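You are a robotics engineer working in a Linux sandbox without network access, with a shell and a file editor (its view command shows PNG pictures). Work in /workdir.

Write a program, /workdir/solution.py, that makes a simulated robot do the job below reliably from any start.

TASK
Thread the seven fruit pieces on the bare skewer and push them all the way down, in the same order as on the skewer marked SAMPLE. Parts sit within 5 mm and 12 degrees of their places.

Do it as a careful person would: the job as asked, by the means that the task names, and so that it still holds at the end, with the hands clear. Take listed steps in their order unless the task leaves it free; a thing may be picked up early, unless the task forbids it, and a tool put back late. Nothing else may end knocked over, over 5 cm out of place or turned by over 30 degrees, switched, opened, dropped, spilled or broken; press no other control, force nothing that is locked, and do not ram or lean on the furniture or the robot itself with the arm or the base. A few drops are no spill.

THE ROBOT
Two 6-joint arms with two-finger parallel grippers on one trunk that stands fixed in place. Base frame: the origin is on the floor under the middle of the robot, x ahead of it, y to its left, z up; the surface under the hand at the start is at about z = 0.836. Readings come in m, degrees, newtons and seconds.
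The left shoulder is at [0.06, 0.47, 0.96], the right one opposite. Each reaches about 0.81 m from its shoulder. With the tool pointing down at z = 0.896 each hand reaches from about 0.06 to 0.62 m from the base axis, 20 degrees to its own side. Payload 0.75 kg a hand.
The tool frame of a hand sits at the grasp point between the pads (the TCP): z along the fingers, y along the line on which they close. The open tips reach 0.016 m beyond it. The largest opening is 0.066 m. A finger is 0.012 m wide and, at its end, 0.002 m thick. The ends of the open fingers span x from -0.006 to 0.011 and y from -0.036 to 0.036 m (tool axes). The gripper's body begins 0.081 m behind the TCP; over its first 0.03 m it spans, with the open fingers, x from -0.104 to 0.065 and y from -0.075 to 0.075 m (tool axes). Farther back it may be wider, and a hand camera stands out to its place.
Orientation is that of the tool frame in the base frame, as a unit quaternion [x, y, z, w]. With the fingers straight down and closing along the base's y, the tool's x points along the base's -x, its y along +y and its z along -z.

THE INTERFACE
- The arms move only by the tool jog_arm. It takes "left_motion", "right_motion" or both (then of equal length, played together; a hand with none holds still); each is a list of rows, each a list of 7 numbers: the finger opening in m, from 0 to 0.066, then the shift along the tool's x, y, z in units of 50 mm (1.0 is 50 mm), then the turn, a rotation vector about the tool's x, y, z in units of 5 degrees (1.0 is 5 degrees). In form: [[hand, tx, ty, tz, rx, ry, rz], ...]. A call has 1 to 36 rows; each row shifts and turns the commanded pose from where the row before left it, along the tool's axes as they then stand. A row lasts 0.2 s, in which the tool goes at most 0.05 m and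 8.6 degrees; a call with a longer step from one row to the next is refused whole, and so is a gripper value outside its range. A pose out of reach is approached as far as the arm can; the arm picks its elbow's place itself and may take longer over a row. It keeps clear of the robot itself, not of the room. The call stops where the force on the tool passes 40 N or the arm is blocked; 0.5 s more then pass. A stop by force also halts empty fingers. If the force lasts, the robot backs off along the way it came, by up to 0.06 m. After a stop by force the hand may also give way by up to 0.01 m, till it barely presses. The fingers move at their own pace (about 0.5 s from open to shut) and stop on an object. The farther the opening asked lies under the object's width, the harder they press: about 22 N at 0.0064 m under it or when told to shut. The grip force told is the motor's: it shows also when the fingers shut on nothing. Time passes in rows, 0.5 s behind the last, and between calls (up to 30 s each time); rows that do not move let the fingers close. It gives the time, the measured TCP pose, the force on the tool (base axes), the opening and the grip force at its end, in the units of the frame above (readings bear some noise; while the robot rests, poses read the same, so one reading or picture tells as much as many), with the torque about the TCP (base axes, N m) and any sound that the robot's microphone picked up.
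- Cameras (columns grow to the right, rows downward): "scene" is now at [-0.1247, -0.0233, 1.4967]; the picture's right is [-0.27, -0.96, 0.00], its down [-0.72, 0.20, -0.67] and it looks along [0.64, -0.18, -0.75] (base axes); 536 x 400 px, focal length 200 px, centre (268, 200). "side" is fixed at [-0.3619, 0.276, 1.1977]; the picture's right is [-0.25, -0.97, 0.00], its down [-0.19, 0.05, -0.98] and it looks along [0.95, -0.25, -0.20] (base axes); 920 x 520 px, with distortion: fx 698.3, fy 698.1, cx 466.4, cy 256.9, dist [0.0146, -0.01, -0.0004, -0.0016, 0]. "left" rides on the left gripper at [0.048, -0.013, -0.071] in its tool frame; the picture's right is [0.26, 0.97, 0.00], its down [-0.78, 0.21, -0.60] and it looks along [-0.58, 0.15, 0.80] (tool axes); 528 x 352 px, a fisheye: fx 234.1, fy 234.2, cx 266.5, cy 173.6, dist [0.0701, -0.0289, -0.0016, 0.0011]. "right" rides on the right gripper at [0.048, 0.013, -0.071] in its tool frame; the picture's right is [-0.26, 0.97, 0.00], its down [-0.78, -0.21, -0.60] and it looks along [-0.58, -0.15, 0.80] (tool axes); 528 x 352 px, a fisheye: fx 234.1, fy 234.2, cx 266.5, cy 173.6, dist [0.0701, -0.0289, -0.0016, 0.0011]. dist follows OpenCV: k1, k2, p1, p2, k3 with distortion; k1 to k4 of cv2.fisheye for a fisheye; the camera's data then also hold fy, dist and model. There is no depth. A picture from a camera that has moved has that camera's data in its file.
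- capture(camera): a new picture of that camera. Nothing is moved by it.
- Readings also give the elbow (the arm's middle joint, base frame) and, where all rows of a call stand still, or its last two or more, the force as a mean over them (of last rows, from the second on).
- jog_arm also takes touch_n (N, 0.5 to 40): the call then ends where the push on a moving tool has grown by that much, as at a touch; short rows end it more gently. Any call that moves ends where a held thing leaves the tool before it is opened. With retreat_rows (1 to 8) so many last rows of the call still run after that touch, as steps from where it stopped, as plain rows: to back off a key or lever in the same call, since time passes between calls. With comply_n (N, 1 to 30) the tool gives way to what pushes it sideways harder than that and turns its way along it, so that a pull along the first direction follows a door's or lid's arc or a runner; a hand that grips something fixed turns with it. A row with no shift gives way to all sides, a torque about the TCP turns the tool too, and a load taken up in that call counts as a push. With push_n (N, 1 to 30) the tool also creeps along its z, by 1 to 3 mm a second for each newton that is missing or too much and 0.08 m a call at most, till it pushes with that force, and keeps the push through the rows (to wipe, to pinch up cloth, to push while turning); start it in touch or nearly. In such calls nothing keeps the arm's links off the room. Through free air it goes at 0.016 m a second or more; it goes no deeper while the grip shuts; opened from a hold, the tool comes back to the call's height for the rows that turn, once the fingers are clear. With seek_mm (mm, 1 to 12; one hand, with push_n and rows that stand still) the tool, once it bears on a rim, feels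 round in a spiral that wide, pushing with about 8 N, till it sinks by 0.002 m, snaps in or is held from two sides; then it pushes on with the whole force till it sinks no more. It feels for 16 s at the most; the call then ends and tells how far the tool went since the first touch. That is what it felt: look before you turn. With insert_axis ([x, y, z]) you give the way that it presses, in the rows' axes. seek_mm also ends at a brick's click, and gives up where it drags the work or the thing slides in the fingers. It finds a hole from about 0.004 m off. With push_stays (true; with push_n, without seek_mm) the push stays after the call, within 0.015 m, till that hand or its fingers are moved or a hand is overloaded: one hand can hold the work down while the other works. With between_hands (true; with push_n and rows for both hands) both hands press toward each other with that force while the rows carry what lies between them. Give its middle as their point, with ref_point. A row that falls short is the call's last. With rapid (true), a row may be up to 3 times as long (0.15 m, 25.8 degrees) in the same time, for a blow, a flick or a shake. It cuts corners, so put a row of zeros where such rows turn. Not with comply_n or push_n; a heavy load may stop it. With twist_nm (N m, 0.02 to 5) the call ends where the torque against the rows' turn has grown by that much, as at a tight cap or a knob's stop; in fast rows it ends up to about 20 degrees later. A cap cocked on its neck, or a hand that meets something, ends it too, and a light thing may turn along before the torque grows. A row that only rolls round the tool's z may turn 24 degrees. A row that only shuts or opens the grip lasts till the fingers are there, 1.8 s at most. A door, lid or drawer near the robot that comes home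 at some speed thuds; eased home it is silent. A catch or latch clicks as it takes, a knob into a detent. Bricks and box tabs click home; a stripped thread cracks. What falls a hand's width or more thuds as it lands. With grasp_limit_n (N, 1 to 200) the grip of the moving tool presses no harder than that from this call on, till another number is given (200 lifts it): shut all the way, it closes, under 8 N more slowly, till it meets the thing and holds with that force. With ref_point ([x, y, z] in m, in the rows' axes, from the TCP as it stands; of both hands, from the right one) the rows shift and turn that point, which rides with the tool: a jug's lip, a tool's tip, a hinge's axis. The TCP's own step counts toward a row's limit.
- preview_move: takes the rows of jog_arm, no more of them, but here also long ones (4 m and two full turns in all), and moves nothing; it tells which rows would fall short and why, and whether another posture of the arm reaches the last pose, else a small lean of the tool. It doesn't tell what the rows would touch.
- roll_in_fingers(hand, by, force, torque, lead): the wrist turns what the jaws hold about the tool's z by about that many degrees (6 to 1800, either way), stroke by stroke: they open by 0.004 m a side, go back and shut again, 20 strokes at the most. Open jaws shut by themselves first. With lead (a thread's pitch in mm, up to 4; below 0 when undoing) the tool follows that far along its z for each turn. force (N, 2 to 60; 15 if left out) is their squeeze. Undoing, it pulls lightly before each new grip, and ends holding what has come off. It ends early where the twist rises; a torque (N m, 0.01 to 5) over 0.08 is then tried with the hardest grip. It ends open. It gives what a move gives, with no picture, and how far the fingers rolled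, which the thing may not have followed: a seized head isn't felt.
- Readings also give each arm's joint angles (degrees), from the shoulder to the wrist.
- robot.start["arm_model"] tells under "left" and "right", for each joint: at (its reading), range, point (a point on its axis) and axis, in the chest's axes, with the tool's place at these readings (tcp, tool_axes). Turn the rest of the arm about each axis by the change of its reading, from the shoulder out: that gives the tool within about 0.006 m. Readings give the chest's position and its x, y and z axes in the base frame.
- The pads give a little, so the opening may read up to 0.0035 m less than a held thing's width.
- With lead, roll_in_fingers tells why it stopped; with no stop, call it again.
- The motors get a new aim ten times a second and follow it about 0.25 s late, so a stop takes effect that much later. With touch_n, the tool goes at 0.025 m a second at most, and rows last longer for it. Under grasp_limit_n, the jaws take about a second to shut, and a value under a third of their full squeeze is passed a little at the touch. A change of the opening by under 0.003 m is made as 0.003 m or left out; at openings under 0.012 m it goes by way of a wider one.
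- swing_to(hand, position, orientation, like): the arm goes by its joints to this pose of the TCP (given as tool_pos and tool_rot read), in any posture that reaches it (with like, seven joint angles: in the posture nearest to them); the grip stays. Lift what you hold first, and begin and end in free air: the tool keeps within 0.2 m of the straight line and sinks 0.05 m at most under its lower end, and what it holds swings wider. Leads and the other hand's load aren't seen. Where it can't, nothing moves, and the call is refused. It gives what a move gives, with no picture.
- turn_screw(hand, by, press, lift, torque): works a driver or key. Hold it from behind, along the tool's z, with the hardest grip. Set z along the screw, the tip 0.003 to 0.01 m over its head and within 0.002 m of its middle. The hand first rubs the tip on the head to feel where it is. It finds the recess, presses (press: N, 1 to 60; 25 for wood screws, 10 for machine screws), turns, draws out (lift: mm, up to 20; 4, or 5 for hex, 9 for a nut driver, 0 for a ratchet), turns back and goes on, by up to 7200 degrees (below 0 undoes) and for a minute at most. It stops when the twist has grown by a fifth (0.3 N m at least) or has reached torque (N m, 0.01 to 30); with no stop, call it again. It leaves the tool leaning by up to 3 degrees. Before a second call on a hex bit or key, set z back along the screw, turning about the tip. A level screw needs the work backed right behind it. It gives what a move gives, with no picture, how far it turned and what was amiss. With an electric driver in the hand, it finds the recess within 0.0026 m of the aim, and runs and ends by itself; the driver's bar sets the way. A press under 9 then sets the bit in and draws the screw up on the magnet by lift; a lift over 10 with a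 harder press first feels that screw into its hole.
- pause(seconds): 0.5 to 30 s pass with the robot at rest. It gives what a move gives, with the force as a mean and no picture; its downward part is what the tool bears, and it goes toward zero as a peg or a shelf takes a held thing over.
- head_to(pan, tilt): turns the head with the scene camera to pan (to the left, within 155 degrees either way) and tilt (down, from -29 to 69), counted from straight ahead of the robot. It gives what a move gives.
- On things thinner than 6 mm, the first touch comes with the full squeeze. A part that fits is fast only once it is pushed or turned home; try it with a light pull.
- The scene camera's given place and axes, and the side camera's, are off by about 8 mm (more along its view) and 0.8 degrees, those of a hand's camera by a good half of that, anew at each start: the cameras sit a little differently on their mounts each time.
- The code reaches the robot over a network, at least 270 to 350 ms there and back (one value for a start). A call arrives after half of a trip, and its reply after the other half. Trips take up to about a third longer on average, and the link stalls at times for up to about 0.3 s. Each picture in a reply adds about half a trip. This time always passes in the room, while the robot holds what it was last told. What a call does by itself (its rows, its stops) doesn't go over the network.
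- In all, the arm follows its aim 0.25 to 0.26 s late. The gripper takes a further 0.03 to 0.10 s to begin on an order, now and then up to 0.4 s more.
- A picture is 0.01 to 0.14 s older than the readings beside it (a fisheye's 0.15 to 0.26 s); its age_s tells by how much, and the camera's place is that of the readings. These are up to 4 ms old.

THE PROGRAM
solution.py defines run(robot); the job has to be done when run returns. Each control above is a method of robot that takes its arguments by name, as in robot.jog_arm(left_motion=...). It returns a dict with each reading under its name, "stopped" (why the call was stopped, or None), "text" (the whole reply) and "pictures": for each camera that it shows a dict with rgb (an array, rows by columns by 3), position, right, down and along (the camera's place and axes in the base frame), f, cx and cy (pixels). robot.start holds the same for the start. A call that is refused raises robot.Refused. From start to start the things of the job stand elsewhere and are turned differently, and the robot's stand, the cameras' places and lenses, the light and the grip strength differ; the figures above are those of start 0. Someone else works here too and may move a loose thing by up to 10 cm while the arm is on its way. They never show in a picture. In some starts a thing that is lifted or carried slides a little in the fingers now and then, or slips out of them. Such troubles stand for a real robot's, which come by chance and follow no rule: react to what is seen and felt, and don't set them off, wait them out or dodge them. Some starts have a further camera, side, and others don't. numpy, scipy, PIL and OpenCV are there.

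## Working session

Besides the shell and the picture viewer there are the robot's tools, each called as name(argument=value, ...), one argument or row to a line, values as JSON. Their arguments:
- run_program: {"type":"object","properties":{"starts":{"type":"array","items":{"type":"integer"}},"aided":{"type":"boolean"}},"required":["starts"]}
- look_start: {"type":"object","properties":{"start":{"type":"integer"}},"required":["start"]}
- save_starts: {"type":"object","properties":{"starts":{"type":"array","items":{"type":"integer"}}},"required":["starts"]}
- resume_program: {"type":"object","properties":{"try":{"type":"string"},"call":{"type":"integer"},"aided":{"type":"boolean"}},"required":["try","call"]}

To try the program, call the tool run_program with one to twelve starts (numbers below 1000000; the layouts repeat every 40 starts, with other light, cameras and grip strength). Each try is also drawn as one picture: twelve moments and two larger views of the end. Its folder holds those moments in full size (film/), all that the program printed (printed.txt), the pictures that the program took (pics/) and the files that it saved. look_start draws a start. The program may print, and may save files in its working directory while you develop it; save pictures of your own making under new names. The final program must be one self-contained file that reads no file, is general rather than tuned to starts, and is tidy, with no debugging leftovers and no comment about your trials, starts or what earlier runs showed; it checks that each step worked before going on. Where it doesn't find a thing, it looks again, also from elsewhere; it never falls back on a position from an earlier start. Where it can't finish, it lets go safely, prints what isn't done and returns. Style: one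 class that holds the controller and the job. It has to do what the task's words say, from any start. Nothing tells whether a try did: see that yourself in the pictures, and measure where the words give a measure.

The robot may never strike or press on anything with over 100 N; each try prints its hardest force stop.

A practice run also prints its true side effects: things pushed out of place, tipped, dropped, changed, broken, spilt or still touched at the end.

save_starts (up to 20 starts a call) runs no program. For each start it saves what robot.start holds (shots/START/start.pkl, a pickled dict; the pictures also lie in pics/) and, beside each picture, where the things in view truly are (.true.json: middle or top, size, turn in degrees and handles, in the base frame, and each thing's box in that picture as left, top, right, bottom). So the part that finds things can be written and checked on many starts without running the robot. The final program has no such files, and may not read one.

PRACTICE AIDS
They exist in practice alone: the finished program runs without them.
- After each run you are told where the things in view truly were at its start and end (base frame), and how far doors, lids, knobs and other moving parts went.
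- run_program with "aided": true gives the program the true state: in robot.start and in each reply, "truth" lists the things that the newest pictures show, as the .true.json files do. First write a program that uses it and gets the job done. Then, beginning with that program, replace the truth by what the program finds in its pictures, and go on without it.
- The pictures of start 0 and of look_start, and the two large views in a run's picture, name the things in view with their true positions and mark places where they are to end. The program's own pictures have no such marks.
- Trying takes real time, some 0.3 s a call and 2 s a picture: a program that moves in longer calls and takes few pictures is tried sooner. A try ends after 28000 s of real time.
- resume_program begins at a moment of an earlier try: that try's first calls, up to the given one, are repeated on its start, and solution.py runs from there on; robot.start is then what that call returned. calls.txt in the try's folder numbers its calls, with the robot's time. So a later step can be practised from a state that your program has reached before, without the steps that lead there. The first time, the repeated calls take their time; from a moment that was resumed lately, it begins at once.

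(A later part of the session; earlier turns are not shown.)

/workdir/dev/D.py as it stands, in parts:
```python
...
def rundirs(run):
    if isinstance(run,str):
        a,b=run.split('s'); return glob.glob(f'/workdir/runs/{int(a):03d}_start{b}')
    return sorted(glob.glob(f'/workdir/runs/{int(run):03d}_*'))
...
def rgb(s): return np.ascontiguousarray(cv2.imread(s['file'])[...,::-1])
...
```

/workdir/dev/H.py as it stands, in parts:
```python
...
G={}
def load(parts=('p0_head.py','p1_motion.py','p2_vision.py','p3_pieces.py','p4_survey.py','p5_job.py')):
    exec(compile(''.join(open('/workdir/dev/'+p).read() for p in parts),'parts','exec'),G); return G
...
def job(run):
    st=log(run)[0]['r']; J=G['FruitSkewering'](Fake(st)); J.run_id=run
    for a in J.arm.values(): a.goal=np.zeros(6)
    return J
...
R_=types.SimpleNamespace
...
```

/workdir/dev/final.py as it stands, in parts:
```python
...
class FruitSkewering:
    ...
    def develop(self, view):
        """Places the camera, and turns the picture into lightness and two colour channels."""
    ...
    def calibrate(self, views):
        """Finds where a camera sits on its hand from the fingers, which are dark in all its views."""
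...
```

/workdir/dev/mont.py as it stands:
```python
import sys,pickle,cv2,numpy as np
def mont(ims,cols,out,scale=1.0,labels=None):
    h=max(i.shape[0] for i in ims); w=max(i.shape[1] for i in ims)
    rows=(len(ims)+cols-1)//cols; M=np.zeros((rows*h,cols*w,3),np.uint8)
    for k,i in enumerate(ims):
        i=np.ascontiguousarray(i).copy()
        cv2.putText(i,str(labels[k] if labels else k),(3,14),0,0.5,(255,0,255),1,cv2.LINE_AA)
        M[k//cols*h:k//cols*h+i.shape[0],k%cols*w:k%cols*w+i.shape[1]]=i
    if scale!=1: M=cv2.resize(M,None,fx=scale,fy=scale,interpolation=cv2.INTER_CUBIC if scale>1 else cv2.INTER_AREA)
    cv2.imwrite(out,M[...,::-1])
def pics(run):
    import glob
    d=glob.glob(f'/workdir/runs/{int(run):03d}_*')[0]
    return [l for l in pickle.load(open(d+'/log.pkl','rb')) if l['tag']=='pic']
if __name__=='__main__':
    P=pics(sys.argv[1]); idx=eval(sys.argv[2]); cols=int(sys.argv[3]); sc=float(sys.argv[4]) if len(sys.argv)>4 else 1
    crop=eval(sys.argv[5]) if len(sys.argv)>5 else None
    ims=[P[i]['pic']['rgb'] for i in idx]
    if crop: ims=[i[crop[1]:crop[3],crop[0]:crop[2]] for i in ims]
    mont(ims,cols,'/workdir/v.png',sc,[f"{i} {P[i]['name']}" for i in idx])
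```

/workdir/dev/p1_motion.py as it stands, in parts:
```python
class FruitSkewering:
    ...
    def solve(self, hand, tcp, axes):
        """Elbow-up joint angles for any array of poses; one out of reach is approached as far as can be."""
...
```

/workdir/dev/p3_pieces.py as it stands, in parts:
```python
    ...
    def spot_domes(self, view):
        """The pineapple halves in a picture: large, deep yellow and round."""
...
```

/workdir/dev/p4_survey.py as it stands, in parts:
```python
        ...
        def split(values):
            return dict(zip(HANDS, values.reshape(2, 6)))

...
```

```bash
cd /workdir/dev; cat p5_job.py p6_run.py
```

```text
    # ------------------------------------------------------------------ taking and laying down

    @staticmethod
    def upright_lean(hole):
        """The tool's lean at which a hole that runs this way in tool axes stands upright."""
        return (np.arctan2(hole[..., 0], hole[..., 2]) + 1.17) % np.pi - 1.17

    @staticmethod
    def misfit(closing, grips):
        """The angle between a closing line, in a piece's axes, and the nearest of its grips."""
        turn = (np.arctan2(closing[..., 1], closing[..., 0]) + np.pi / grips) % (2 * np.pi / grips) - np.pi / grips
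        return np.arccos(np.minimum(np.cos(turn) * np.hypot(closing[..., 0], closing[..., 1]), 1))

    def skewer_poses(self, leans, point, heights, opening):
        """For each lean, the best axes with which the right hand takes `point` down the skewer, and their cost."""
        turn = np.radians(np.arange(-75, 76, 3))[:, None]
        axes = self.tool_axes(self.heading_to("right", self.skewer.centre) + turn, leans)
        foot = self.skewer.centre * [1, 1, 0] - axes @ point
        cost = self.unease("right", foot, axes, heights, opening, [self.skewer]) + turn ** 2
        return axes[cost.argmin(0), np.arange(len(leans))], cost.min(0)

    def threading_poses(self):
        """The right hand's best axes over the skewer for each lean, and their cost."""
        axes, cost = self.skewer_poses(THREADING_LEANS, HOLD_POINT, [TIP_Z - 0.045, TIP_Z, TIP_Z + 0.03], 0.04)
        return axes, np.minimum(cost + np.square((THREADING_LEANS - 0.66) / 0.35), 99)

    @staticmethod
    def threading_cost(lean, costs, tolerance):
        """The cost of each threading pose for a piece whose hole is upright at this lean."""
        tilt = np.abs(np.subtract.outer(lean, THREADING_LEANS))
        return np.where(tilt < tolerance, costs + np.square(tilt / 0.04), 99)

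    def plan_grasp(self, piece, former=None):
        """The best grasp: one in which the right hand can thread the piece, else one to lay it down better."""
        fruit = FRUITS[piece.kind]
        axes = self.tool_axes(*np.radians(np.mgrid[-180:180:2, -4:53:4].reshape(2, -1)))
        closing, lean = axes[:, :, 1] @ piece.axes, self.upright_lean(piece.axes[:, 2] @ axes)
        direct = self.threading_cost(lean, self.threading_poses()[1], 0.11).min(-1)
        direct += np.square(self.misfit(closing, fruit.grips) / 0.15)
        left_over = np.maximum(np.abs(lean - 0.4) - 0.45, 0)
        relay = 9 + np.square(self.misfit(closing, max(fruit.grips, 4)) / 0.2) + 4 * left_over + 12 * (left_over > 0.72)
        by_faces = 24 + np.square(np.arccos(np.minimum(np.abs(closing[:, 2]), 1)) / 0.2)
        relay = np.minimum(relay + np.square(lean - 0.4), by_faces)
        opening = min(fruit.width + 0.02, WIDE_OPEN)

        # Beside the board, a finger that comes down over its edge has to stay higher.
        tips = piece.centre + np.multiply.outer([-0.5, 0.5], (opening + 0.004) * axes[:, :, 1]) - self.board.centre
        over = (np.abs(tips @ self.board.axes)[..., :2] < BOARD_SIZE / 2 + 0.012).all(-1).any(0)
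        rise = over * np.clip(BOARD_Z + 0.008 - piece.centre[2], 0, 0.005)
        tcp = piece.centre + np.outer(rise, UP) - axes @ HOLD_POINT
        grasps = []
        for hand, cost in (("right", np.minimum(direct, relay)), ("left", relay)):
            cost = cost + 300 * rise
            if former:
                cost += 3 * (hand != former.hand) + np.minimum(30 * (3 - np.einsum("pij,ij->p", axes, former.axes)), 3)
            elif piece.tries:
                cost += 2 * piece.tries * np.sin(axes.reshape(-1, 9) @ self.random.normal(0, 1.5, 9))
            near = np.flatnonzero(cost < 40)
            cost = cost[near] + self.unease(hand, tcp[near], axes[near], [0, 0.05], opening, [piece])
            if np.isfinite(cost).any():
                best = near[cost.argmin()]
                grasps.append(Record(hand=hand, tcp=tcp[best], axes=axes[best], opening=opening, cost=cost.min()))
        if not grasps:
            self.far_x += np.clip(piece.centre[0] + 0.015 - self.far_x, 0, 0.01)
            raise self.Setback(f"no way to grasp the {piece.kind}")
        return min(grasps, key=lambda grasp: grasp.cost)

    def strike_off(self, view, piece):
        """Puts the list of pieces right from a picture that does not show this one in its place."""
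        self.forget(piece)
        self.decoys.append(piece)
        self.plan_search(piece.centre)
        for kind in {piece.kind, self.identify(view, piece.centre)} & set(self.order[self.threaded:]):
            self.note_pieces(view, kind)
        raise self.Setback(f"no {piece.kind} where one was seen")

    def examine(self, view, piece, spread, leeway):
        """Finds how a piece lies."""
        self.track_domes(view)
        found = self.fit_lying(view, piece.kind, piece.centre, spread, leeway)
        if found.quality < NEAR_QUALITY[piece.kind]:
            self.strike_off(view, piece)
        piece.centre, piece.axes, piece.quality = found.centre, found.axes, found.quality

    def confirm(self, piece):
        """Has a close look at a piece; a likely one that leaves doubt gets more looks from other sides."""
        for afresh in (False, True, True):
            view = self.view_table(piece.centre, 0.15, afresh)
            self.examine(view, piece, 0.006, 0.005)
            if self.genuine(view, piece):
                return
            if piece.quality < 0.62 or self.identify(view, piece.centre) != piece.kind:
                break
        self.strike_off(view, piece)

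    def approach(self, piece):
        """Brings the open fingers round a piece, looking again at each stage; gives the grasp."""
        self.confirm(piece)
        grasp = self.plan_grasp(piece)
        for _ in range(4):
            self.park(OTHER[grasp.hand])
            self.travel(grasp.hand, grasp.tcp + 0.03 * UP, grasp.axes, grasp.opening)
            self.examine(self.look(grasp.hand), piece, 0.004, 0.0025)
            former, grasp = grasp, self.plan_grasp(piece, grasp)
            if grasp.hand == former.hand and np.trace(former.axes.T @ grasp.axes) > 2.96:
                break
        else:
            raise self.Setback(f"the pictures disagree on how the {piece.kind} lies")
        self.settle(grasp.hand, grasp.tcp, grasp.axes)
        for attempt in range(3):
            view = self.look(grasp.hand)
            found = self.fit_near(view, piece.kind, piece.centre, piece.axes, 0.002, 0.04)
            if found.quality > NEAR_QUALITY[piece.kind]:
                grasp.tcp = grasp.tcp + found.centre - piece.centre
                piece.centre, piece.axes = found.centre, found.axes
            miss = grasp.tcp - view.tcp
            if np.linalg.norm(miss @ view.tool * [1, 0.5, 0.7]) < 0.0022 + 0.0013 * attempt:
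                return grasp
            blocked = (self.pose(grasp.hand)[0] - self.goal_pose(grasp.hand)[0] - 0.8 * miss)[2] > 0.016
            if blocked or np.linalg.norm(miss) > 0.012:
                break
            self.correct(grasp.hand, 0.8 * miss)
        raise self.Setback(f"the fingers did not get round the {piece.kind}")

    def pick_up(self, piece):
        """Grasps and lifts a piece, and checks how it sits in the fingers."""
        try:
            grasp = self.approach(piece)
            if not 0.014 < self.set_fingers(grasp.hand, 0) < 0.038:
                self.set_fingers(grasp.hand, grasp.opening)
                raise self.Setback(f"the fingers did not close on the {piece.kind}")
        except self.Setback:
            piece.tries += 1
            raise
        self.forget(piece)
        tcp, tool = self.pose(grasp.hand)
        self.arm[grasp.hand].holds = Record(kind=piece.kind, centre=(piece.centre - tcp) @ tool * [1, 0, 1],
                                            axes=tool.T @ piece.axes, tries=piece.tries, chances=3)
        self.glide(grasp.hand, 0.045 * UP)
        self.check_hold(self.look(grasp.hand), 0.07)

    def check_hold(self, view, turn=0.04):
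        """Measures how a piece sits in the fingers; gives it as it stands in the room."""
        held = self.arm[view.hand].holds
        found = self.fit_near(view, held.kind, view.tcp + view.tool @ held.centre, view.tool @ held.axes, 0.002, turn)
        if found.quality < NEAR_QUALITY[held.kind]:
            held.chances -= 1
            raise self.Setback(f"the {held.kind} is not seen in the fingers")
        held.centre, held.axes = (found.centre - view.tcp) @ view.tool, view.tool.T @ found.axes
        return found

    def plan_laying(self, hand):
        """Where and how to lay the held piece on the board, so that the right hand can take it well."""
        held = self.arm[hand].holds
        spots = np.mgrid[-0.066:0.067:0.022, -0.07:0.071:0.028, 0.011:1].reshape(3, -1).T
        spots = (self.board.centre + spots @ self.board.axes.T)[:, None]
        heading = np.radians(np.arange(-90, 121, 7.5))
        by_faces = abs(held.axes[1, 2]) > 0.7
        grips = FRUITS[held.kind].grips
        if by_faces or (grips == 2 and self.misfit(held.axes[1], grips) > np.pi / 4):
            quarters = [1, 3]
        else:
            quarters = [0, 2] if grips == 2 else [0, 1, 2, 3]
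        again = 99
        for quarter in quarters:
            axes = self.tool_axes(heading + quarter * np.pi / 2, 0.7)
            again = np.minimum(again, self.unease("right", spots - axes @ HOLD_POINT, axes, [0, 0.05], 0.055))
        wanted = 0.4 if by_faces else self.upright_lean(held.axes[:, 2])
        leans = np.clip(wanted, -0.1, 0.87) + np.radians([0, -7, 7, -14, 14, 21, 28])
        axes = self.tool_axes(heading, leans[:, None, None])
        cost = self.unease(hand, spots - axes @ held.centre, axes, [0, 0.05], 0.055) + again
        cost += np.abs(leans - wanted)[:, None, None] * 12 + self.random.normal(0, 0.1 + 0.5 * held.tries, cost.shape)
        cost += np.square((spots - self.board.centre) / 0.08).sum(-1)
        for piece in self.pieces:
            cost += np.square(np.minimum(np.linalg.norm(spots - piece.centre, axis=-1) - 0.055, 0) / 0.008)
        if not np.isfinite(cost).any():
            raise self.Setback(f"no place to lay the {held.kind} down")
        lean, spot, turn = np.unravel_index(cost.argmin(), cost.shape)
        return spots[spot, 0], axes[lean, 0, turn]

    def lay_down(self, hand):
        """Lays the held piece on the board and lists it there."""
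        arm = self.arm[hand]
        self.park(OTHER[hand])
        spot, axes = self.plan_laying(hand)
        self.travel(hand, spot + 0.03 * UP - axes @ arm.holds.centre, axes)
        self.settle(hand, spot + 0.012 * UP - axes @ arm.holds.centre, axes)
        tcp, tool = self.pose(hand)
        centre = tcp + tool @ arm.holds.centre
        drop = self.corners(arm.holds.kind, centre, tool @ arm.holds.axes)[:, 2].min() - BOARD_Z
        self.glide(hand, -drop * UP, 0.004)
        self.set_fingers(hand, self.state[hand + "_grip_width"] + 0.022)
        self.pieces.insert(0, Record(kind=arm.holds.kind, centre=np.r_[centre[:2], spot[2]], tries=arm.holds.tries))
        arm.holds = None
        self.glide(hand, 0.045 * UP)

    # ------------------------------------------------------------------ threading

    def threading_axes(self):
        """The right hand's axes for threading what it holds, or None if the piece sits badly."""
        held = self.arm["right"].holds
        lean = self.upright_lean(held.axes[:, 2])
        off_centre = self.tool_axes(0, lean) @ (held.centre - HOLD_POINT)
        if held.chances <= 0 or abs(off_centre[0]) > 0.006 or abs(off_centre[2]) > 0.008:
            return None
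        if self.misfit(held.axes[1], FRUITS[held.kind].grips) > 0.3 or abs(held.axes[1, 2]) > 0.14:
            return None
        axes, costs = self.threading_poses()
        costs = self.threading_cost(lean, costs, 0.15)
        return axes[costs.argmin()] if costs.min() < 99 else None

    def stand_by(self, poses, *how):
        """Takes the left camera to a view that leaves the right hand room for these poses."""
        self.arm["right"].claims = self.solve("right", *poses)
        try:
            self.move_camera("left", *how)
        finally:
            self.arm["right"].claims = []

    def watch_domes(self, poses):
        """Has the left camera see from afar where the skewers stand; tells whether one was moved."""
        self.stand_by(poses, self.skewer.centre + 0.04 * UP, 0, 0.5, 0.36)
        return self.track_domes(self.look("left"))

    def see_held_piece(self):
        """The piece in the right hand as each camera sees it: the pictures and the fits."""
        right = self.look("right")
        piece = self.check_hold(right)
        left = self.look("left")
        aside = self.fit_near(left, piece.kind, piece.centre + self.find_fingers(left, right), piece.axes, 0.002, 0.03)
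        return [right, left], [piece, aside]

    def sight_shaft(self, views, fits):
        """The skewer's plane in each picture, found below the piece."""
        planes = []
        for view, piece in zip(views, fits):
            outline = self.outline(view, piece.kind, piece.centre, piece.axes)
            cv2.fillConvexPoly(view.free, outline, 0)
            cv2.polylines(view.free, [outline], True, 0, 5)
            normal, quality = self.find_shaft(view, self.skewer.filled_to + 0.004, 0.014)
            if quality < SHAFT_QUALITY:
                raise self.Setback(f"the {view.hand} camera does not see the skewer")
            planes.append((normal, normal @ view.origin))
        return planes

    @staticmethod
    def aim_error(planes, fits):
        """The level shift that brings the lower mouth of the piece's hole into both planes."""
        misses = [level - normal @ (piece.centre - HALF_HEIGHT * piece.axes[:, 2] * np.sign(piece.axes[2, 2]))
                  for (normal, level), piece in zip(planes, fits)]
        return np.r_[np.linalg.solve([normal[:2] for normal, _ in planes], misses), 0]

    def hover(self, axes):
        """Brings the held piece over the tip, and the left camera to its side."""
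        self.park("left")
        for _ in range(3):
            place = np.r_[self.skewer.centre[:2], TIP_Z + 0.036] - axes @ self.arm["right"].holds.centre
            poses = place - np.outer([0.04, 0.085], UP), axes[None]
            self.travel("right", place, axes)
            if not self.watch_domes(poses):
                break
            axes = self.threading_axes()
            if axes is None:
                raise self.Setback("the skewer was moved")
        across = np.arctan2(-axes[0, 1], axes[1, 1]) - np.pi / 2 - self.heading_to("left", self.skewer.centre)
        self.stand_by(poses, self.skewer.centre + 0.18 * UP, 0.5 * across, 0.8, 0.19)
        return axes

    def line_up(self, axes):
        """Steers the held piece's hole over the tip with both cameras; gives the piece and the skewer's planes."""
        held = self.arm["right"].holds
        self.settle("right", np.r_[self.skewer.centre[:2], TIP_Z + 0.02] - axes @ held.centre, axes)
        for attempt in range(8):
            views, fits = self.see_held_piece()
            planes = self.sight_shaft(views, fits)
            shift = self.aim_error(planes, fits)
            self.skewer.centre[:2] = (fits[0].centre + shift)[:2]
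            if abs(fits[0].axes[2, 2]) < np.cos(0.2):
                raise self.Setback(f"the {held.kind} turned in the fingers")
            shift[2] = TIP_Z + 0.02 - fits[0].centre[2]
            size = np.linalg.norm(shift * [1, 1, 0.1])
            if size < 0.001 + 0.0001 * attempt:
                return fits[0], planes
            self.correct("right", shift * (1 - 0.0004 / size))
        raise self.Setback("the hole could not be brought over the tip")

    def slide_on(self, depth, planes, tolerance):
        """Lowers the held piece and checks that it has stayed in the skewer's line."""
        self.glide("right", -depth * UP, 0.0035)
        fits = self.see_held_piece()[1]
        self.unpushed = fits[0] if np.linalg.norm(self.aim_error(planes, fits)) < tolerance else None
        if self.unpushed is None:
            raise self.Setback("the tip missed the hole")
        return self.unpushed

    def thread(self, axes):
        """Slips the held piece onto the skewer and lets go."""
        self.arm["right"].holds.chances -= 1
        piece, planes = self.line_up(self.hover(axes))
        piece = self.slide_on(piece.centre[2] - TIP_Z, planes, 0.0035)
        if abs(piece.axes[2, 2]) < np.cos(0.25):
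            self.unpushed = None
            raise self.Setback(f"the tip turned the {piece.kind} in the fingers")
        piece = self.slide_on(piece.centre[2] - TIP_Z + 0.036, planes, 0.008)
        for _ in range(2):
            if piece.centre[2] > TIP_Z - 0.02:
                piece = self.slide_on(0.007, planes, 0.008)
        self.arm["right"].holds = None
        self.set_fingers("right", self.state["right_grip_width"] + 0.022)
        self.rise_clear("right")

    def straddle(self, piece, seat):
        """Brings the fingers over the threaded piece, astride the skewer; gives the line to push along."""
        heights = np.linspace(seat, TIP_Z + 0.03, 8)
        axes, cost = self.skewer_poses(PUSH_LEANS, PUSH_POINT, heights, PUSH_OPENING)
        axes = axes[(cost + 10 * np.abs(PUSH_LEANS - PUSH_LEANS[0])).argmin()]
        foot = (self.skewer.centre + 0.002 * axes[:, 2]) * [1, 1, 0] - axes @ PUSH_POINT
        moved = self.watch_domes((foot + np.outer(heights[::2] + 0.03, UP), axes[None]))
        self.travel("right", foot + (TIP_Z + 0.027) * UP, axes, PUSH_OPENING)
        if moved or self.track_domes(self.look("left")):
            raise self.Setback("the skewer was moved")
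        self.settle("right", foot + (TIP_Z + 0.012) * UP, axes)
        centre = np.r_[self.skewer.centre[:2], piece.centre[2]]
        for _ in range(3):
            view = self.look("right")
            found = self.fit_near(view, piece.kind, centre, piece.axes, 0.005, 0.08)
            if found.quality > NEAR_QUALITY[piece.kind]:
                centre = found.centre
            line = centre[:2] + 0.002 * self.unit(axes[:2, 2])
            miss = line - (view.tcp + view.tool @ PUSH_POINT)[:2]
            if np.linalg.norm(miss) < 0.003:
                break
            self.correct("right", np.r_[miss, 0])
        return line

    def push_down(self):
        """Slides the threaded piece down till it sits on the last one."""
        piece, seat = self.unpushed, self.skewer.filled_to + THICKNESS
        line = self.straddle(piece, seat)

        def pusher():
            tcp, tool = self.pose("right")
            return tcp + tool @ PUSH_POINT

        heights = [pusher()[2]]
        for _ in range(18):
            drift = np.clip(0.6 * (line - pusher()[:2]), -0.002, 0.002)
            self.glide("right", np.r_[drift, -np.clip(heights[-1] - seat - 0.001, 0.003, 0.028)], 0.007)
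            heights.append(pusher()[2])
            stalled = len(heights) > 3 and heights[-3] - heights[-1] < 0.0025 and heights[-1] < seat + 0.006
            if stalled or (self.pose("right")[0] - self.goal_pose("right")[0])[2] > 0.022:
                break
        caught = self.state["right_grasp_force"] > 1.5
        self.leave_skewer(caught)
        if caught or heights[-1] > seat + 0.006:
            raise self.Setback(f"the {piece.kind} did not go cleanly all the way down")
        self.unpushed = None
        if heights[-1] < seat - THICKNESS / 2:
            self.plan_search(self.skewer.centre)
            raise self.Setback(f"the {piece.kind} is not on the skewer")
        self.threaded += 1
        self.far_x = self.board.centre[0] + FREE_DEPTH
        self.skewer.filled_to = seat

    def leave_skewer(self, caught):
        """Lifts the fingers off the piece and opens them; if they are caught on it, they open first."""
        lag = (self.pose("right")[0] - self.goal_pose("right")[0])[2]
        self.glide("right", (lag + (0.002 if caught else 0.015)) * UP)
        self.set_fingers("right", 0.04)
        self.rise_clear("right")

    def rise_clear(self, hand):
        """Lifts a hand straight off the skewer or the table."""
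        tcp = self.goal_pose(hand)[0]
        if self.skewer is not None and np.linalg.norm((tcp - self.skewer.centre)[:2]) < 0.04:
            rise = TIP_Z + 0.04 - tcp[2]
        else:
            rise = BOARD_Z + 0.06 - tcp[2]
        if rise > 0.005:
            self.glide(hand, rise * UP, 0.012)

    # ------------------------------------------------------------------ the job

    def recover(self):
        """After a setback: lets go of a threaded piece, notes a lost one, and brings the hands into the clear."""
        for hand, arm in self.arm.items():
            if arm.holds and (self.unpushed or self.set_fingers(hand, 0) < 0.012):
                tcp, tool = self.pose(hand)
                lost = Record(kind=arm.holds.kind, centre=tcp + tool @ arm.holds.centre, axes=tool @ arm.holds.axes)
                arm.holds = None
                self.set_fingers(hand, 0.05)
                self.plan_search(tcp)
                if not self.unpushed and np.linalg.norm((lost.centre - self.skewer.centre)[:2]) < 0.012:
                    lost.centre[2] = min(lost.centre[2], TIP_Z - 0.01)
                    self.unpushed = lost
            self.rise_clear(hand)
        for hand, arm in self.arm.items():
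            if not arm.in_step:
                self.park(hand)
                if not arm.in_step:
                    self.get_in_step(hand)

    def step(self):
        """Does the next thing that the state of the job calls for."""
        if self.order is None:
            self.survey()
        elif self.unpushed:
            self.push_down()
        elif self.arm["left"].holds:
            self.lay_down("left")
        elif self.arm["right"].holds:
            axes = self.threading_axes()
            if axes is None:
                self.lay_down("right")
            else:
                self.thread(axes)
        else:
            kind = self.order[self.threaded]
            known = [piece for piece in self.pieces if piece.kind == kind]
            if known:
                self.pick_up(min(known, key=lambda piece: piece.tries))
            else:
                self.search_table(kind)

    def check_stack(self):
        if not any(self.view_stack(self.skewer) == self.order for _ in range(3)):
            print("The pictures do not confirm that the skewer is filled like the sample.")

    def let_go(self, hand):
        """Leaves the hand empty and out of the way."""
        if self.arm[hand].holds:
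            self.lay_down(hand)
        self.park(hand)

    def attempt(self, action, *arguments):
        """Runs an action, after recovering from the last setback if there was one; tells whether it worked."""
        try:
            if self.shaken:
                self.shaken = False
                self.recover()
            action(*arguments)
        except (self.Setback, self.robot.Refused, np.linalg.LinAlgError) as setback:
            print(f"Setback: {setback}.")
            self.shaken = True
        return not self.shaken

    def work(self):
        """Does the whole job, and leaves both hands empty and clear."""
        self.attempt(self.rise_from_start)
        for _ in range(MOST_STEPS):
            self.attempt(self.step)
            if self.threaded == COUNT:
                self.attempt(self.check_stack)
                break
        for hand in HANDS:
            any(self.attempt(self.let_go, hand) for _ in range(3))
        if self.threaded == COUNT:
            print("All seven pieces are on the skewer and pushed down.")
        else:
            print(f"Not done: only {self.threaded} of {COUNT} pieces are on the skewer and pushed down.")


def run(robot):
    FruitSkewering(robot).work()
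```

```bash
cd /workdir/dev; cat H.py; echo ------; cat b.sh dev_tail.py c3.py; echo -----; cat L.py V.py; ls; ls ../runs | tail -30
```

```text
import os; os.environ['OMP_NUM_THREADS']=os.environ['OPENBLAS_NUM_THREADS']='1'
"""dev harness: the job class with recorded pictures"""
from D import *
import types,time
cv2.setNumThreads(1)
from scipy.spatial.transform import Rotation as Rot
G={}
def load(parts=('p0_head.py','p1_motion.py','p2_vision.py','p3_pieces.py','p4_survey.py','p5_job.py')):
    exec(compile(''.join(open('/workdir/dev/'+p).read() for p in parts),'parts','exec'),G); return G
load()
class Fake:
    def __init__(s,start): s.start=start
    def capture(s,camera): return {'pictures':{camera:s.p}}
def job(run):
    st=log(run)[0]['r']; J=G['FruitSkewering'](Fake(st)); J.run_id=run
    for a in J.arm.values(): a.goal=np.zeros(6)
    return J
def view(J,s):
    J.robot.p=pic(s); J.state=s['state']; v=J.look(s['cam']); v.shot=s; return v
_cal=pickle.load(open('/workdir/dev/cal.pkl','rb')) if glob.glob('/workdir/dev/cal.pkl') else {}
def cjob(run):
    J=job(run)
    for c in ('left','right'):
        if (run,c) not in _cal:
            S=[s for s in shots(run,cam=c) if s['state'][c+'_grip_width']>0.065][:7]
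            if not S: continue
            V=[view(J,s) for s in S]; e0=J.arm[c].eye.copy(); ok=J.calibrate(V); _cal[run,c]=(J.arm[c].eye,J.arm[c].eye_axes,J.arm[c].tint)
            pickle.dump(_cal,open('/workdir/dev/cal.pkl','wb'))
        J.arm[c].eye,J.arm[c].eye_axes,J.arm[c].tint=_cal[run,c]
    return J
KIND={'waterm':'watermelon','honey':'honeydew','wedge':'pineapple','banana':'banana'}
def tpieces(T): return [dict(t,kind=v) for t in T for k,v in KIND.items() if k in t['name']]
def draw(J,v,f,size=150,col=(0,0,255),like=None):
    uv=J.project(v,J.corners(f.kind,f.centre,f.axes)); c=uv.mean(0); r=max(np.ptp(uv,axis=0).max()*.75,16); k=size/2/r
    M=np.array([[k,0,size/2-k*c[0]],[0,k,size/2-k*c[1]]]); im=cv2.warpAffine(v.rgb,M,(size,size),flags=cv2.INTER_CUBIC).clip(0,255).astype('u1')
    q=((uv*k+M[:,2])*16).round().astype(np.int32); n=(len(q)-2)//2
    cv2.polylines(im,[cv2.convexHull(q),q[:n]],True,col,1,cv2.LINE_AA,4); cv2.circle(im,tuple(q[-2]),24,col,-1,cv2.LINE_AA,4)
    return im

R_=types.SimpleNamespace
def truth0(r): return log(r)[0]['r']['truth']
def tr(r,n): return np.array([t for t in truth0(r) if n in t['name']][0]['centre'])
def pmap(f,L):
    import multiprocessing as mp
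    with mp.Pool(2) as p: return p.map(f,L,1)
np.set_printoptions(precision=3,suppress=True,linewidth=200)
def ojob(r):
    J=cjob(r); o=pickle.load(open('/workdir/dev/off.pkl','rb'))[r]
    J.arm['left'].offset,J.arm['right'].offset=o; return J
def patch(J,v,c,half,size,img=None):
    uv=J.project(v,np.array(c)); r=half/np.linalg.norm(c-v.origin)*234; k=size/2/r; M=np.array([[-k,0,size/2+k*uv[0]],[0,-k,size/2+k*uv[1]]])
    return cv2.warpAffine(v.rgb if img is None else img,M,(size,size),flags=cv2.INTER_CUBIC).clip(0,255).astype('u1'),M
def jview(r,n):
    """job and view as they were at call n of a logged run"""
    s=[s for s in shots(r) if s['n']==n][0]; J=job(r)
    st=[e for e in log(r) if e.get('tag')=='step' and e['n']<n][-1]['job']; vars(J).update(__import__('copy').deepcopy(st))
    for h,a in s['arm'].items(): vars(J.arm[h]).update(a)
    return J,view(J,s)
def notes(r,tag): return [e for e in log(r) if e['call']=='note' and e['tag']==tag]
def sheet(items,cols=4,half=.045,size=260,out='/workdir/v.png'):
    ims=[];lab=[]
    for r,n in items:
        J,v=jview(r,n); F=[e['fit'] for e in notes(r,'fit') if e['shot']==n]; f=F[-1]
        im,M=patch(J,v,f.centre,half,size); uv=J.project(v,J.corners(f.kind,f.centre,f.axes)); q=((uv@M[:,:2].T+M[:,2])*16).round().astype(np.int32); k=(len(q)-2)//2
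        cv2.polylines(im,[cv2.convexHull(q),q[:k] if f.axes[:,2]@(v.origin-f.centre)>0 else q[k:-2]],True,(0,0,255),1,cv2.LINE_AA,4)
        ims.append(im); lab.append(f'{r}:{n}{v.hand[0]} q{f.quality:.2f}')
    mont(ims,cols,out,1,lab)
------
cd /workdir/dev; python3 build.py p0_head.py p1_motion.py p2_vision.py p3_pieces.py p4_survey.py p5_job.py dev_tail.py ${1:-c3.py}


class Tap:
    """Development only: records all replies."""
    def __init__(self, robot):
        self._r, self.start, self.Refused, self.log, self.n, self.job = robot, robot.start, robot.Refused, [], 0, None
        self.log.append(dict(n=0, call='start', r={k: v for k, v in robot.start.items() if k != 'pictures'}, cams={c: {a: b for a, b in p.items() if a != 'rgb'} for c, p in robot.start.get('pictures', {}).items()}))
        self.last = robot.start
    def __getattr__(self, name):
        def call(**k):
            import sys
            f = sys._getframe(1); stack = []
            while f and len(stack) < 6:
                stack.append(f.f_code.co_name); f = f.f_back
            self.n += 1
            r = getattr(self._r, name)(**k)
            e = dict(n=self.n, call=name, args=k, stack=stack, r={a: b for a, b in r.items() if a != 'pictures'})
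            if 'pictures' in r and r['pictures']:
                e['cams'] = {c: {a: b for a, b in p.items() if a != 'rgb'} for c, p in r['pictures'].items()}
                e['state'] = {a: b for a, b in self.last.items() if a not in ('pictures', 'text', 'truth', 'arm_model')}
            if 'clock' in r: self.last = r
            if self.job:
                e['arm'] = {h: dict(goal=a.goal, way=a.way, aim=a.aim, offset=a.offset.copy(), holds=__import__('copy').deepcopy(a.holds), eye=a.eye, eye_axes=a.eye_axes, tint=a.tint, in_step=a.in_step) for h, a in self.job.arm.items()}
            self.log.append(e)
            return r
        return call
    def note(self, tag, **k):
        import copy
        self.log.append(dict(n=self.n, call='note', tag=tag, **copy.deepcopy(k)))
    def truth(self, name=''):
        for e in self.log[::-1]:
            if e.get('r', {}).get('truth'):
                return [t for t in e['r']['truth'] if name in t['name']]
    def save(self):
        import pickle
        pickle.dump(self.log, open('log.pkl', 'wb'))


RESUME = None
MAX_SETBACKS = 10


def run(robot):
    import traceback, copy, pickle, time
    tap = Tap(robot); count = [0]
    class Logged(FruitSkewering):
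        def fit(s, view, kind, *a):
            f = super().fit(view, kind, *a)
            import sys
            who = sys._getframe(1).f_code.co_name
            if who != 'spot_pieces': tap.note('fit', shot=view.n, who=sys._getframe(2).f_code.co_name, by=sys._getframe(3).f_code.co_name, hand=view.hand, fit=f, tcp=view.tcp, tool=view.tool, origin=view.origin)
            return f
        def look(s, hand):
            v = super().look(hand); v.n = tap.n; return v
        def find_shaft(s, view, *a):
            r = super().find_shaft(view, *a); tap.note('shaft', shot=view.n, hand=view.hand, normal=r[0], quality=r[1], args=a, skewer=s.skewer); return r
        def aim_error(s, planes, fits):
            r = FruitSkewering.aim_error(planes, fits); tap.note('aim', shift=r); return r
        def plan_grasp(s, piece, former=None):
            r = super().plan_grasp(piece, former); tap.note('grasp', grasp=r, piece=piece); return r
        def step(s):
            tap.note('step', job={k: v for k, v in vars(s).items() if k not in ('robot', 'sightings', 'state', 'rise_from_start')}, cpu=time.process_time())
            super().step()
        def attempt(s, action, *a):
            import io, contextlib
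            out = io.StringIO()
            try:
                with contextlib.redirect_stdout(out): ok = super().attempt(action, *a)
                if out.getvalue(): print(tap.n, out.getvalue().replace('Setback: ', '')[:70].strip())
                if not ok: tap.note('setback', why=out.getvalue()[9:70].strip()); count[0] += 1
                if count[0] >= MAX_SETBACKS or tap.n > 1300: raise SystemExit
                return ok
            finally: tap.save()
    try:
        if RESUME:
            L = pickle.load(open(f'/workdir/runs/{RESUME[0]}/log.pkl', 'rb'))
            tap.start = dict(robot.start, arm_model=L[0]['r']['arm_model']); tap.log[0]['r']['arm_model'] = L[0]['r']['arm_model']
        J = Logged(tap); tap.job = J
        if RESUME:
            vars(J).update([e for e in L if e.get('tag') == 'step' and e['n'] == RESUME[1]][0]['job']); tap.n = RESUME[1]; J.rise_from_start = lambda: None
        J.work()
    except SystemExit: pass
    except Exception: traceback.print_exc()
    finally: tap.save()
-----
"""timeline of a logged run"""
from H import *
def tl(r,a=0,b=99999,moves=False):
    J=job(r); T=None; deg=np.degrees
    def i(v): return '['+' '.join(f'{x:.1f}' for x in np.asarray(v)*1000)+']'
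    line=''
    for e in log(r):
        if e.get('r',{}).get('truth'): T=e['r']['truth']
        if not a<=e['n']<=b: continue
        t=e.get('tag')
        if e['call']=='note':
            if t=='step': print(line); j=e['job']; line=f"--{e['n']} n{j['threaded']} "
            elif t=='setback': line+=' !!'+e['why']
            elif t=='grasp': g=e['grasp']; line+=f" G{g.hand[0]}{deg(np.arccos(-g.axes[2,2])):.0f}/{deg(np.arctan2(-g.axes[0,1],g.axes[1,1])):.0f}"
            elif t=='fit':
                f=e['fit']; loc=(f.centre-e['tcp'])@e['tool']; line+=f" |{e['shot']}{e['hand'][0]} q{f.quality:.2f} t{deg(np.arccos(abs(f.axes[2,2]))):.0f}"+(i(loc-G['HOLD_POINT']) if np.linalg.norm(loc)<.03 else '')+(f" z{f.centre[2]*1000:.0f}" if e['who']=='see_held_piece' else '')
            elif t=='shaft': line+=f" s{e['quality']:.2f}"
            elif t=='aim': line+=' A'+i(e['shift'][:2])
        elif e['call']=='jog_arm':
            if e['r']['stopped']: line+=f" STOP@{e['n']}"
            if 'set_fingers' in e['stack']: h='left' if 'left_motion' in e['args'] else 'right'; line+=f" w{e['r'][h+'_grip_width']*1000:.0f}"
            elif 'land' in e['stack']: line+='.'
    print(line)
if __name__=='__main__': tl(sys.argv[1],*map(int,sys.argv[2:]))
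"""verdict from the run reply is not on disk; summarise logs"""
from H import *
for r in runs(int(sys.argv[1])):
    S=notes(r,'step'); print(r,len(S),S[-1]['job']['threaded'],[ (e['n'],e['why'][:28]) for e in notes(r,'setback')])
D.py
H.py
L.py
V.py
an7.py
b.sh
ban.pkl
build.py
c1.py
c2.py
c3.py
c4.py
c5.py
c5.tpl
c6.py
cal.pkl
colstat.py
dev_tail.py
e1.py
e2.py
e3.py
e4.py
e5.py
e6.py
e7.py
ed.py
final.py
fing.pkl
fingerba.py
l20
lay.py
lib0.py
m2.py
m3.py
m4.py
m5.py
m6.sh
mock.py
mont.py
n.pkl
off.pkl
p0_head.py
p1_motion.py
p1_old.py
p2_old.py
p2_vision.py
p3_pieces.py
p4_survey.py
p5_job.py
p6_run.py
s1.pkl
shapeba.py
t2.py
t_b.py
t_b2.py
t_b3.py
t_b4.py
t_c.py
t_cal.py
t_cr.py
t_d.py
t_e.py
t_e2.py
t_err.py
t_fit.py
t_fm.py
t_m.py
t_mv.py
t_n.py
t_n2.py
t_o.py
t_p.py
t_q.py
t_r.py
t_s.py
t_s1.py
t_s2.py
t_s3.py
t_sk.py
t_sur.py
t_t.py
t_u.py
t_v.py
t_w.py
t_x.py
wide.pkl
022_start35
022_start38
022_start5
022_start9
023_start10
023_start11
023_start12
023_start13
023_start14
023_start15
023_start16
023_start17
023_start21
023_start4
023_start6
023_start8
024_start8
025_start8
026_start8
027_start62
027_start63
027_start64
027_start66
027_start67
027_start68
027_start70
027_start73
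027_start74
027_start76
027_start77
```

```bash
cd /workdir/runs; for s in 63 66 68; do echo == $s; ls 027_start$s; ls 027_start$s/pics | wc -l; uniq -c 027_start$s/printed.txt | head -50; done; cat ../dev/D.py; ls 027_start68/pics | head -20; cat 027_start68/pics/*right.json | head -c 1200; head -30 027_start68/calls.txt | cut -c1-200
```

```text
== 63
calls.txt
film
film.png
pics
printed.txt
solution.py
986
     13 Setback: the two skewers were not found.
      4 Setback: the left camera does not see the other hand's fingers.
      1 Setback: no watermelon where one was seen.
     14 Setback: the left camera does not see the other hand's fingers.
      1 Setback: no banana where one was seen.
     34 Setback: the left camera does not see the other hand's fingers.
      1 Setback: no pineapple where one was seen.
      1 Setback: no way to grasp the pineapple.
      1 Setback: no pineapple where one was seen.
     45 Setback: no way to grasp the pineapple.
      1 Not done: only 3 of 7 pieces are on the skewer and pushed down.
== 66
calls.txt
film
film.png
pics
printed.txt
solution.py
540
      1 Setback: no honeydew where one was seen.
      5 Setback: the fingers did not get round the watermelon.
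      1 Setback: no watermelon where one was seen.
      1 Setback: no clear way for the right arm.
      4 Setback: no watermelon where one was seen.
      1 Not done: only 5 of 7 pieces are on the skewer and pushed down.
== 68
calls.txt
film
film.png
pics
printed.txt
solution.py
1288
    160 Setback: the two skewers were not found.
      1 Not done: only 0 of 7 pieces are on the skewer and pushed down.
"""dev data access"""
import sys,pickle,cv2,glob,numpy as np
from mont import mont
def rundirs(run):
    if isinstance(run,str):
        a,b=run.split('s'); return glob.glob(f'/workdir/runs/{int(a):03d}_start{b}')
    return sorted(glob.glob(f'/workdir/runs/{int(run):03d}_*'))
def runs(*ns): return [f"{n}s{d.split('start')[-1]}" for n in ns for d in rundirs(n)]
_c={}
def log(run):
    if run not in _c: _c[run]=pickle.load(open(rundirs(run)[0]+'/log.pkl','rb'))
    return _c[run]
def shots(run,tag=None,cam=None):
    out=[]; files=sorted((f for f in glob.glob(rundirs(run)[0]+'/pics/*.png') if '/000_' not in f),key=lambda f:int(f.split('/')[-1].split('_')[0]))
    caps=[e for e in log(run) if e['call']=='capture']; files=files[len(files)-len(caps):]
    for e,f in zip(caps,files):
        if True:
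            c=e['args']['camera']; t=e.get('tag') or '/'.join(e['stack'][:4])
            if (tag is None or tag in t) and (cam is None or cam==c):
                out.append(dict(run=run,file=f,n=e['n'],cam=c,tag=t,meta=e['cams'][c],state=e['state'],truth=e['r'].get('truth'),arm=e.get('arm')))
    return out
def rgb(s): return np.ascontiguousarray(cv2.imread(s['file'])[...,::-1])
def pic(s): return dict(s['meta'],rgb=rgb(s))
def show(S,cols=3,sc=1,out='/workdir/v.png',crop=None):
    ims=[rgb(s) for s in S]
    if crop: ims=[i[crop[1]:crop[3],crop[0]:crop[2]] for i in ims]
    mont(ims,cols,out,sc,[f"{s['run']}:{s['n']} {s['tag'][:20]}" for s in S])
000_left.json
000_left.png
000_right.json
000_right.png
000_scene.json
000_scene.png
000_side.json
000_side.png
009_right.json
009_right.png
011_right.json
011_right.png
014_right.json
014_right.png
016_right.json
016_right.png
019_right.json
019_right.png
021_right.json
021_right.png
{"position": [0.2223, -0.0877, 1.1855], "right": [0.2497, 0.9681, -0.02], "down": [0.7836, -0.1899, 0.5915], "along": [0.5689, -0.1633, -0.8061], "f": 234.1, "cx": 266.5, "cy": 173.6, "fy": 234.2, "dist": [0.0701, -0.0289, -0.0016, 0.0011], "model": "fisheye", "age_s": 0.204}{"position": [0.2487, -0.267, 1.2007], "right": [0.2556, 0.9667, 0.0143], "down": [0.7361, -0.2041, 0.6454], "along": [0.6268, -0.1544, -0.7638], "f": 234.1, "cx": 266.5, "cy": 173.6, "fy": 234.2, "dist": [0.0701, -0.0289, -0.0016, 0.0011], "model": "fisheye", "age_s": 0.201}{"position": [0.3024, -0.2047, 1.1907], "right": [0.2389, 0.9686, 0.0701], "down": [0.5912, -0.2022, 0.7808], "along": [0.7704, -0.1451, -0.6209], "f": 234.1, "cx": 266.5, "cy": 173.6, "fy": 234.2, "dist": [0.0701, -0.0289, -0.0016, 0.0011], "model": "fisheye", "age_s": 0.185}{"position": [0.281, -0.111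, 1.1903], "right": [-0.1874, 0.9792, 0.077], "down": [0.6125, 0.0553, 0.7885], "along": [0.768, 0.195, -0.6101], "f": 234.1, "cx": 266.5, "cy": 173.6, "fy": 234.2, "dist": [0.0701, -0.0289, -0.0016, 0.0011], "model": "fisheye", "age_s": 0.188}{"position": [0.2244, -0.0667, 1.2011], "right": [0.2555, 0.9666, 0.0233], "down": [0.7144, -0.2049,1 1.5 s jog_arm
2 2.6 s swing_to
3 4.2 s jog_arm
4 5.2 s swing_to
5 8.8 s jog_arm
6 11.6 s jog_arm
7 12.1 s capture
8 14.2 s jog_arm
9 14.6 s capture
10 16.9 s jog_arm
11 17.2 s capture
12 19.9 s jog_arm
13 20.3 s capture
14 24.0 s jog_arm
15 24.4 s capture
16 26.6 s jog_arm
17 26.9 s capture
18 29.8 s jog_arm
19 30.1 s capture
20 32.6 s jog_arm
21 32.9 s capture
22 36.5 s jog_arm
23 36.9 s capture
24 39.0 s jog_arm
25 39.4 s capture
26 41.7 s jog_arm
27 42.1 s capture
28 44.7 s jog_arm
29 45.0 s capture
30 48.7 s jog_arm
```

View /workdir/runs/027_start68/film.png

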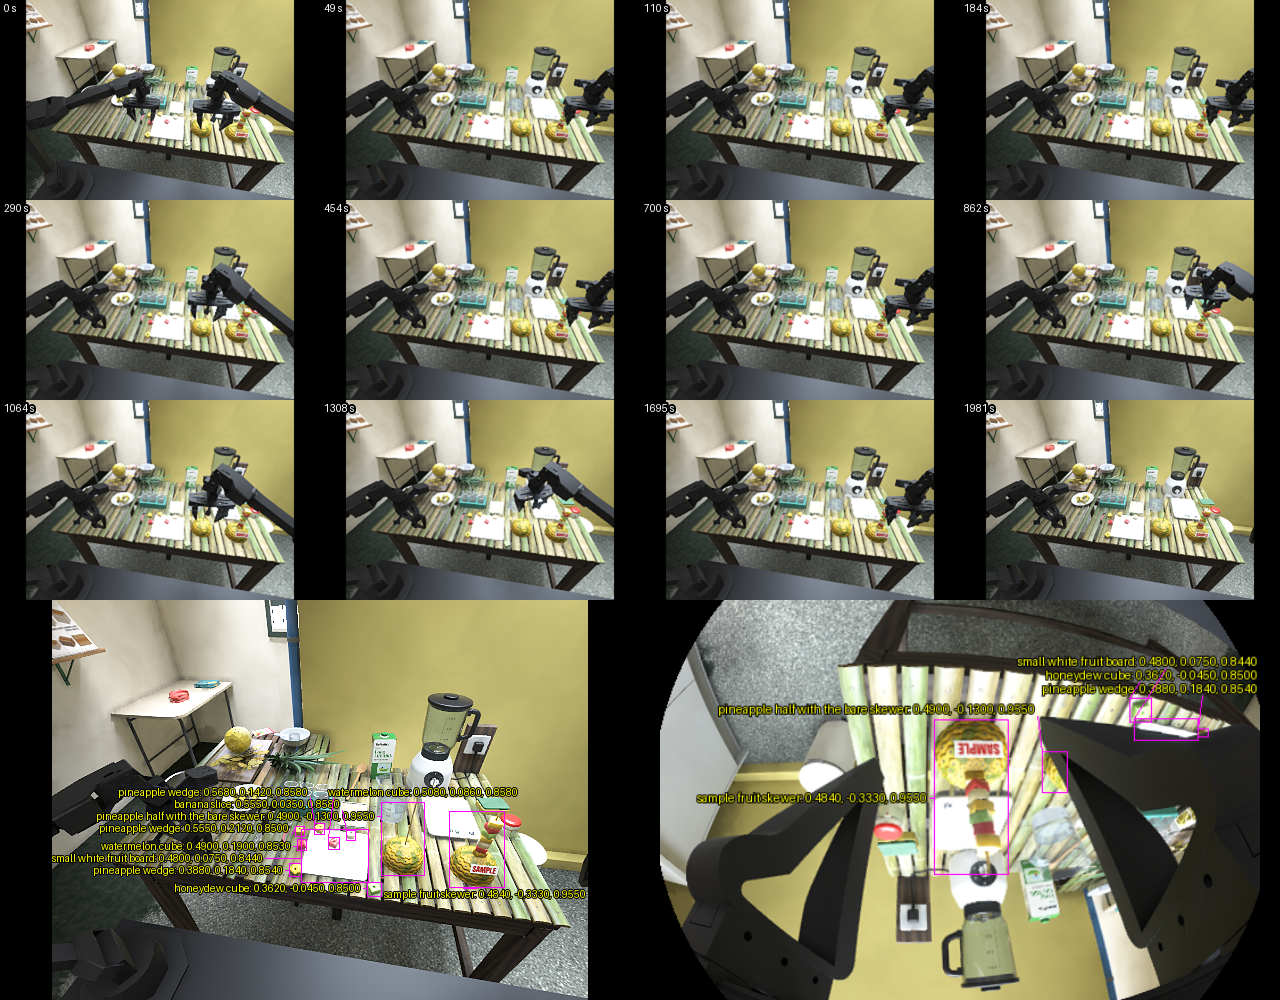

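```bash
cd /workdir/dev; cat > U.py <<'EOF'
"""views from the pictures of runs that have no log"""
from H import *
import json
def files(run,cam=None):
    F=sorted((f for f in glob.glob(rundirs(run)[0]+'/pics/*.png') if '/000_' not in f),key=lambda f:int(f.split('/')[-1].split('_')[0]))
    return [f for f in F if cam is None or f.endswith(cam+'.png')]
def num(f): return int(f.split('/')[-1].split('_')[0])
def ujob():
    return job('23s8')
def uview(J,f,opening=0.066):
    m=json.load(open(f[:-4]+'.json')); hand=f[:-4].split('_')[-1]
    axes=np.array([m['right'],m['down'],m['along']]).T
    u,_,vt=np.linalg.svd(axes); axes=u@vt
    tool=axes@Rot.from_euler('ZXZ',G['EYE_ANGLES'][hand],degrees=True).as_matrix().T
    tcp=np.array(m['position'])-tool@G['EYE'][hand]
    v=R_(hand=hand,reading=J.solve(hand,tcp,tool),opening=opening,rgb=cv2.imread(f)[...,::-1].astype(np.float32),focal=np.array([m['f'],m['fy']]),middle=np.array([m['cx'],m['cy']]),dist=m['dist'],file=f)
    return J.develop(v)
EOF
python3 - <<'EOF'
from U import *
ims=[];lab=[]
for r in ('27s68','27s63'):
    J=ujob(); V=[uview(J,f) for f in files(r,'right')[:4]]
    J.calibrate(V); print(r,J.arm['right'].tint,J.arm['right'].eye-G['EYE']['right'])
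    for v in V:
        print([(d.centre[:2],round(d.quality,2)) for d in J.spot_domes(v)])
        ims.append(v.rgb.astype('u1')); lab.append(r)
mont(ims,4,'/workdir/v.png',0.8,lab)
EOF
```

```text
27s68 [ 0.    -0.055 -0.025] [-0.003  0.001 -0.006]
[]
[(array([ 0.499, -0.125]), np.float32(0.3))]
[]
[]
27s63 [ 0.    -0.005  0.075] [ 0.002 -0.001 -0.004]
[]
[]
[]
[]
```

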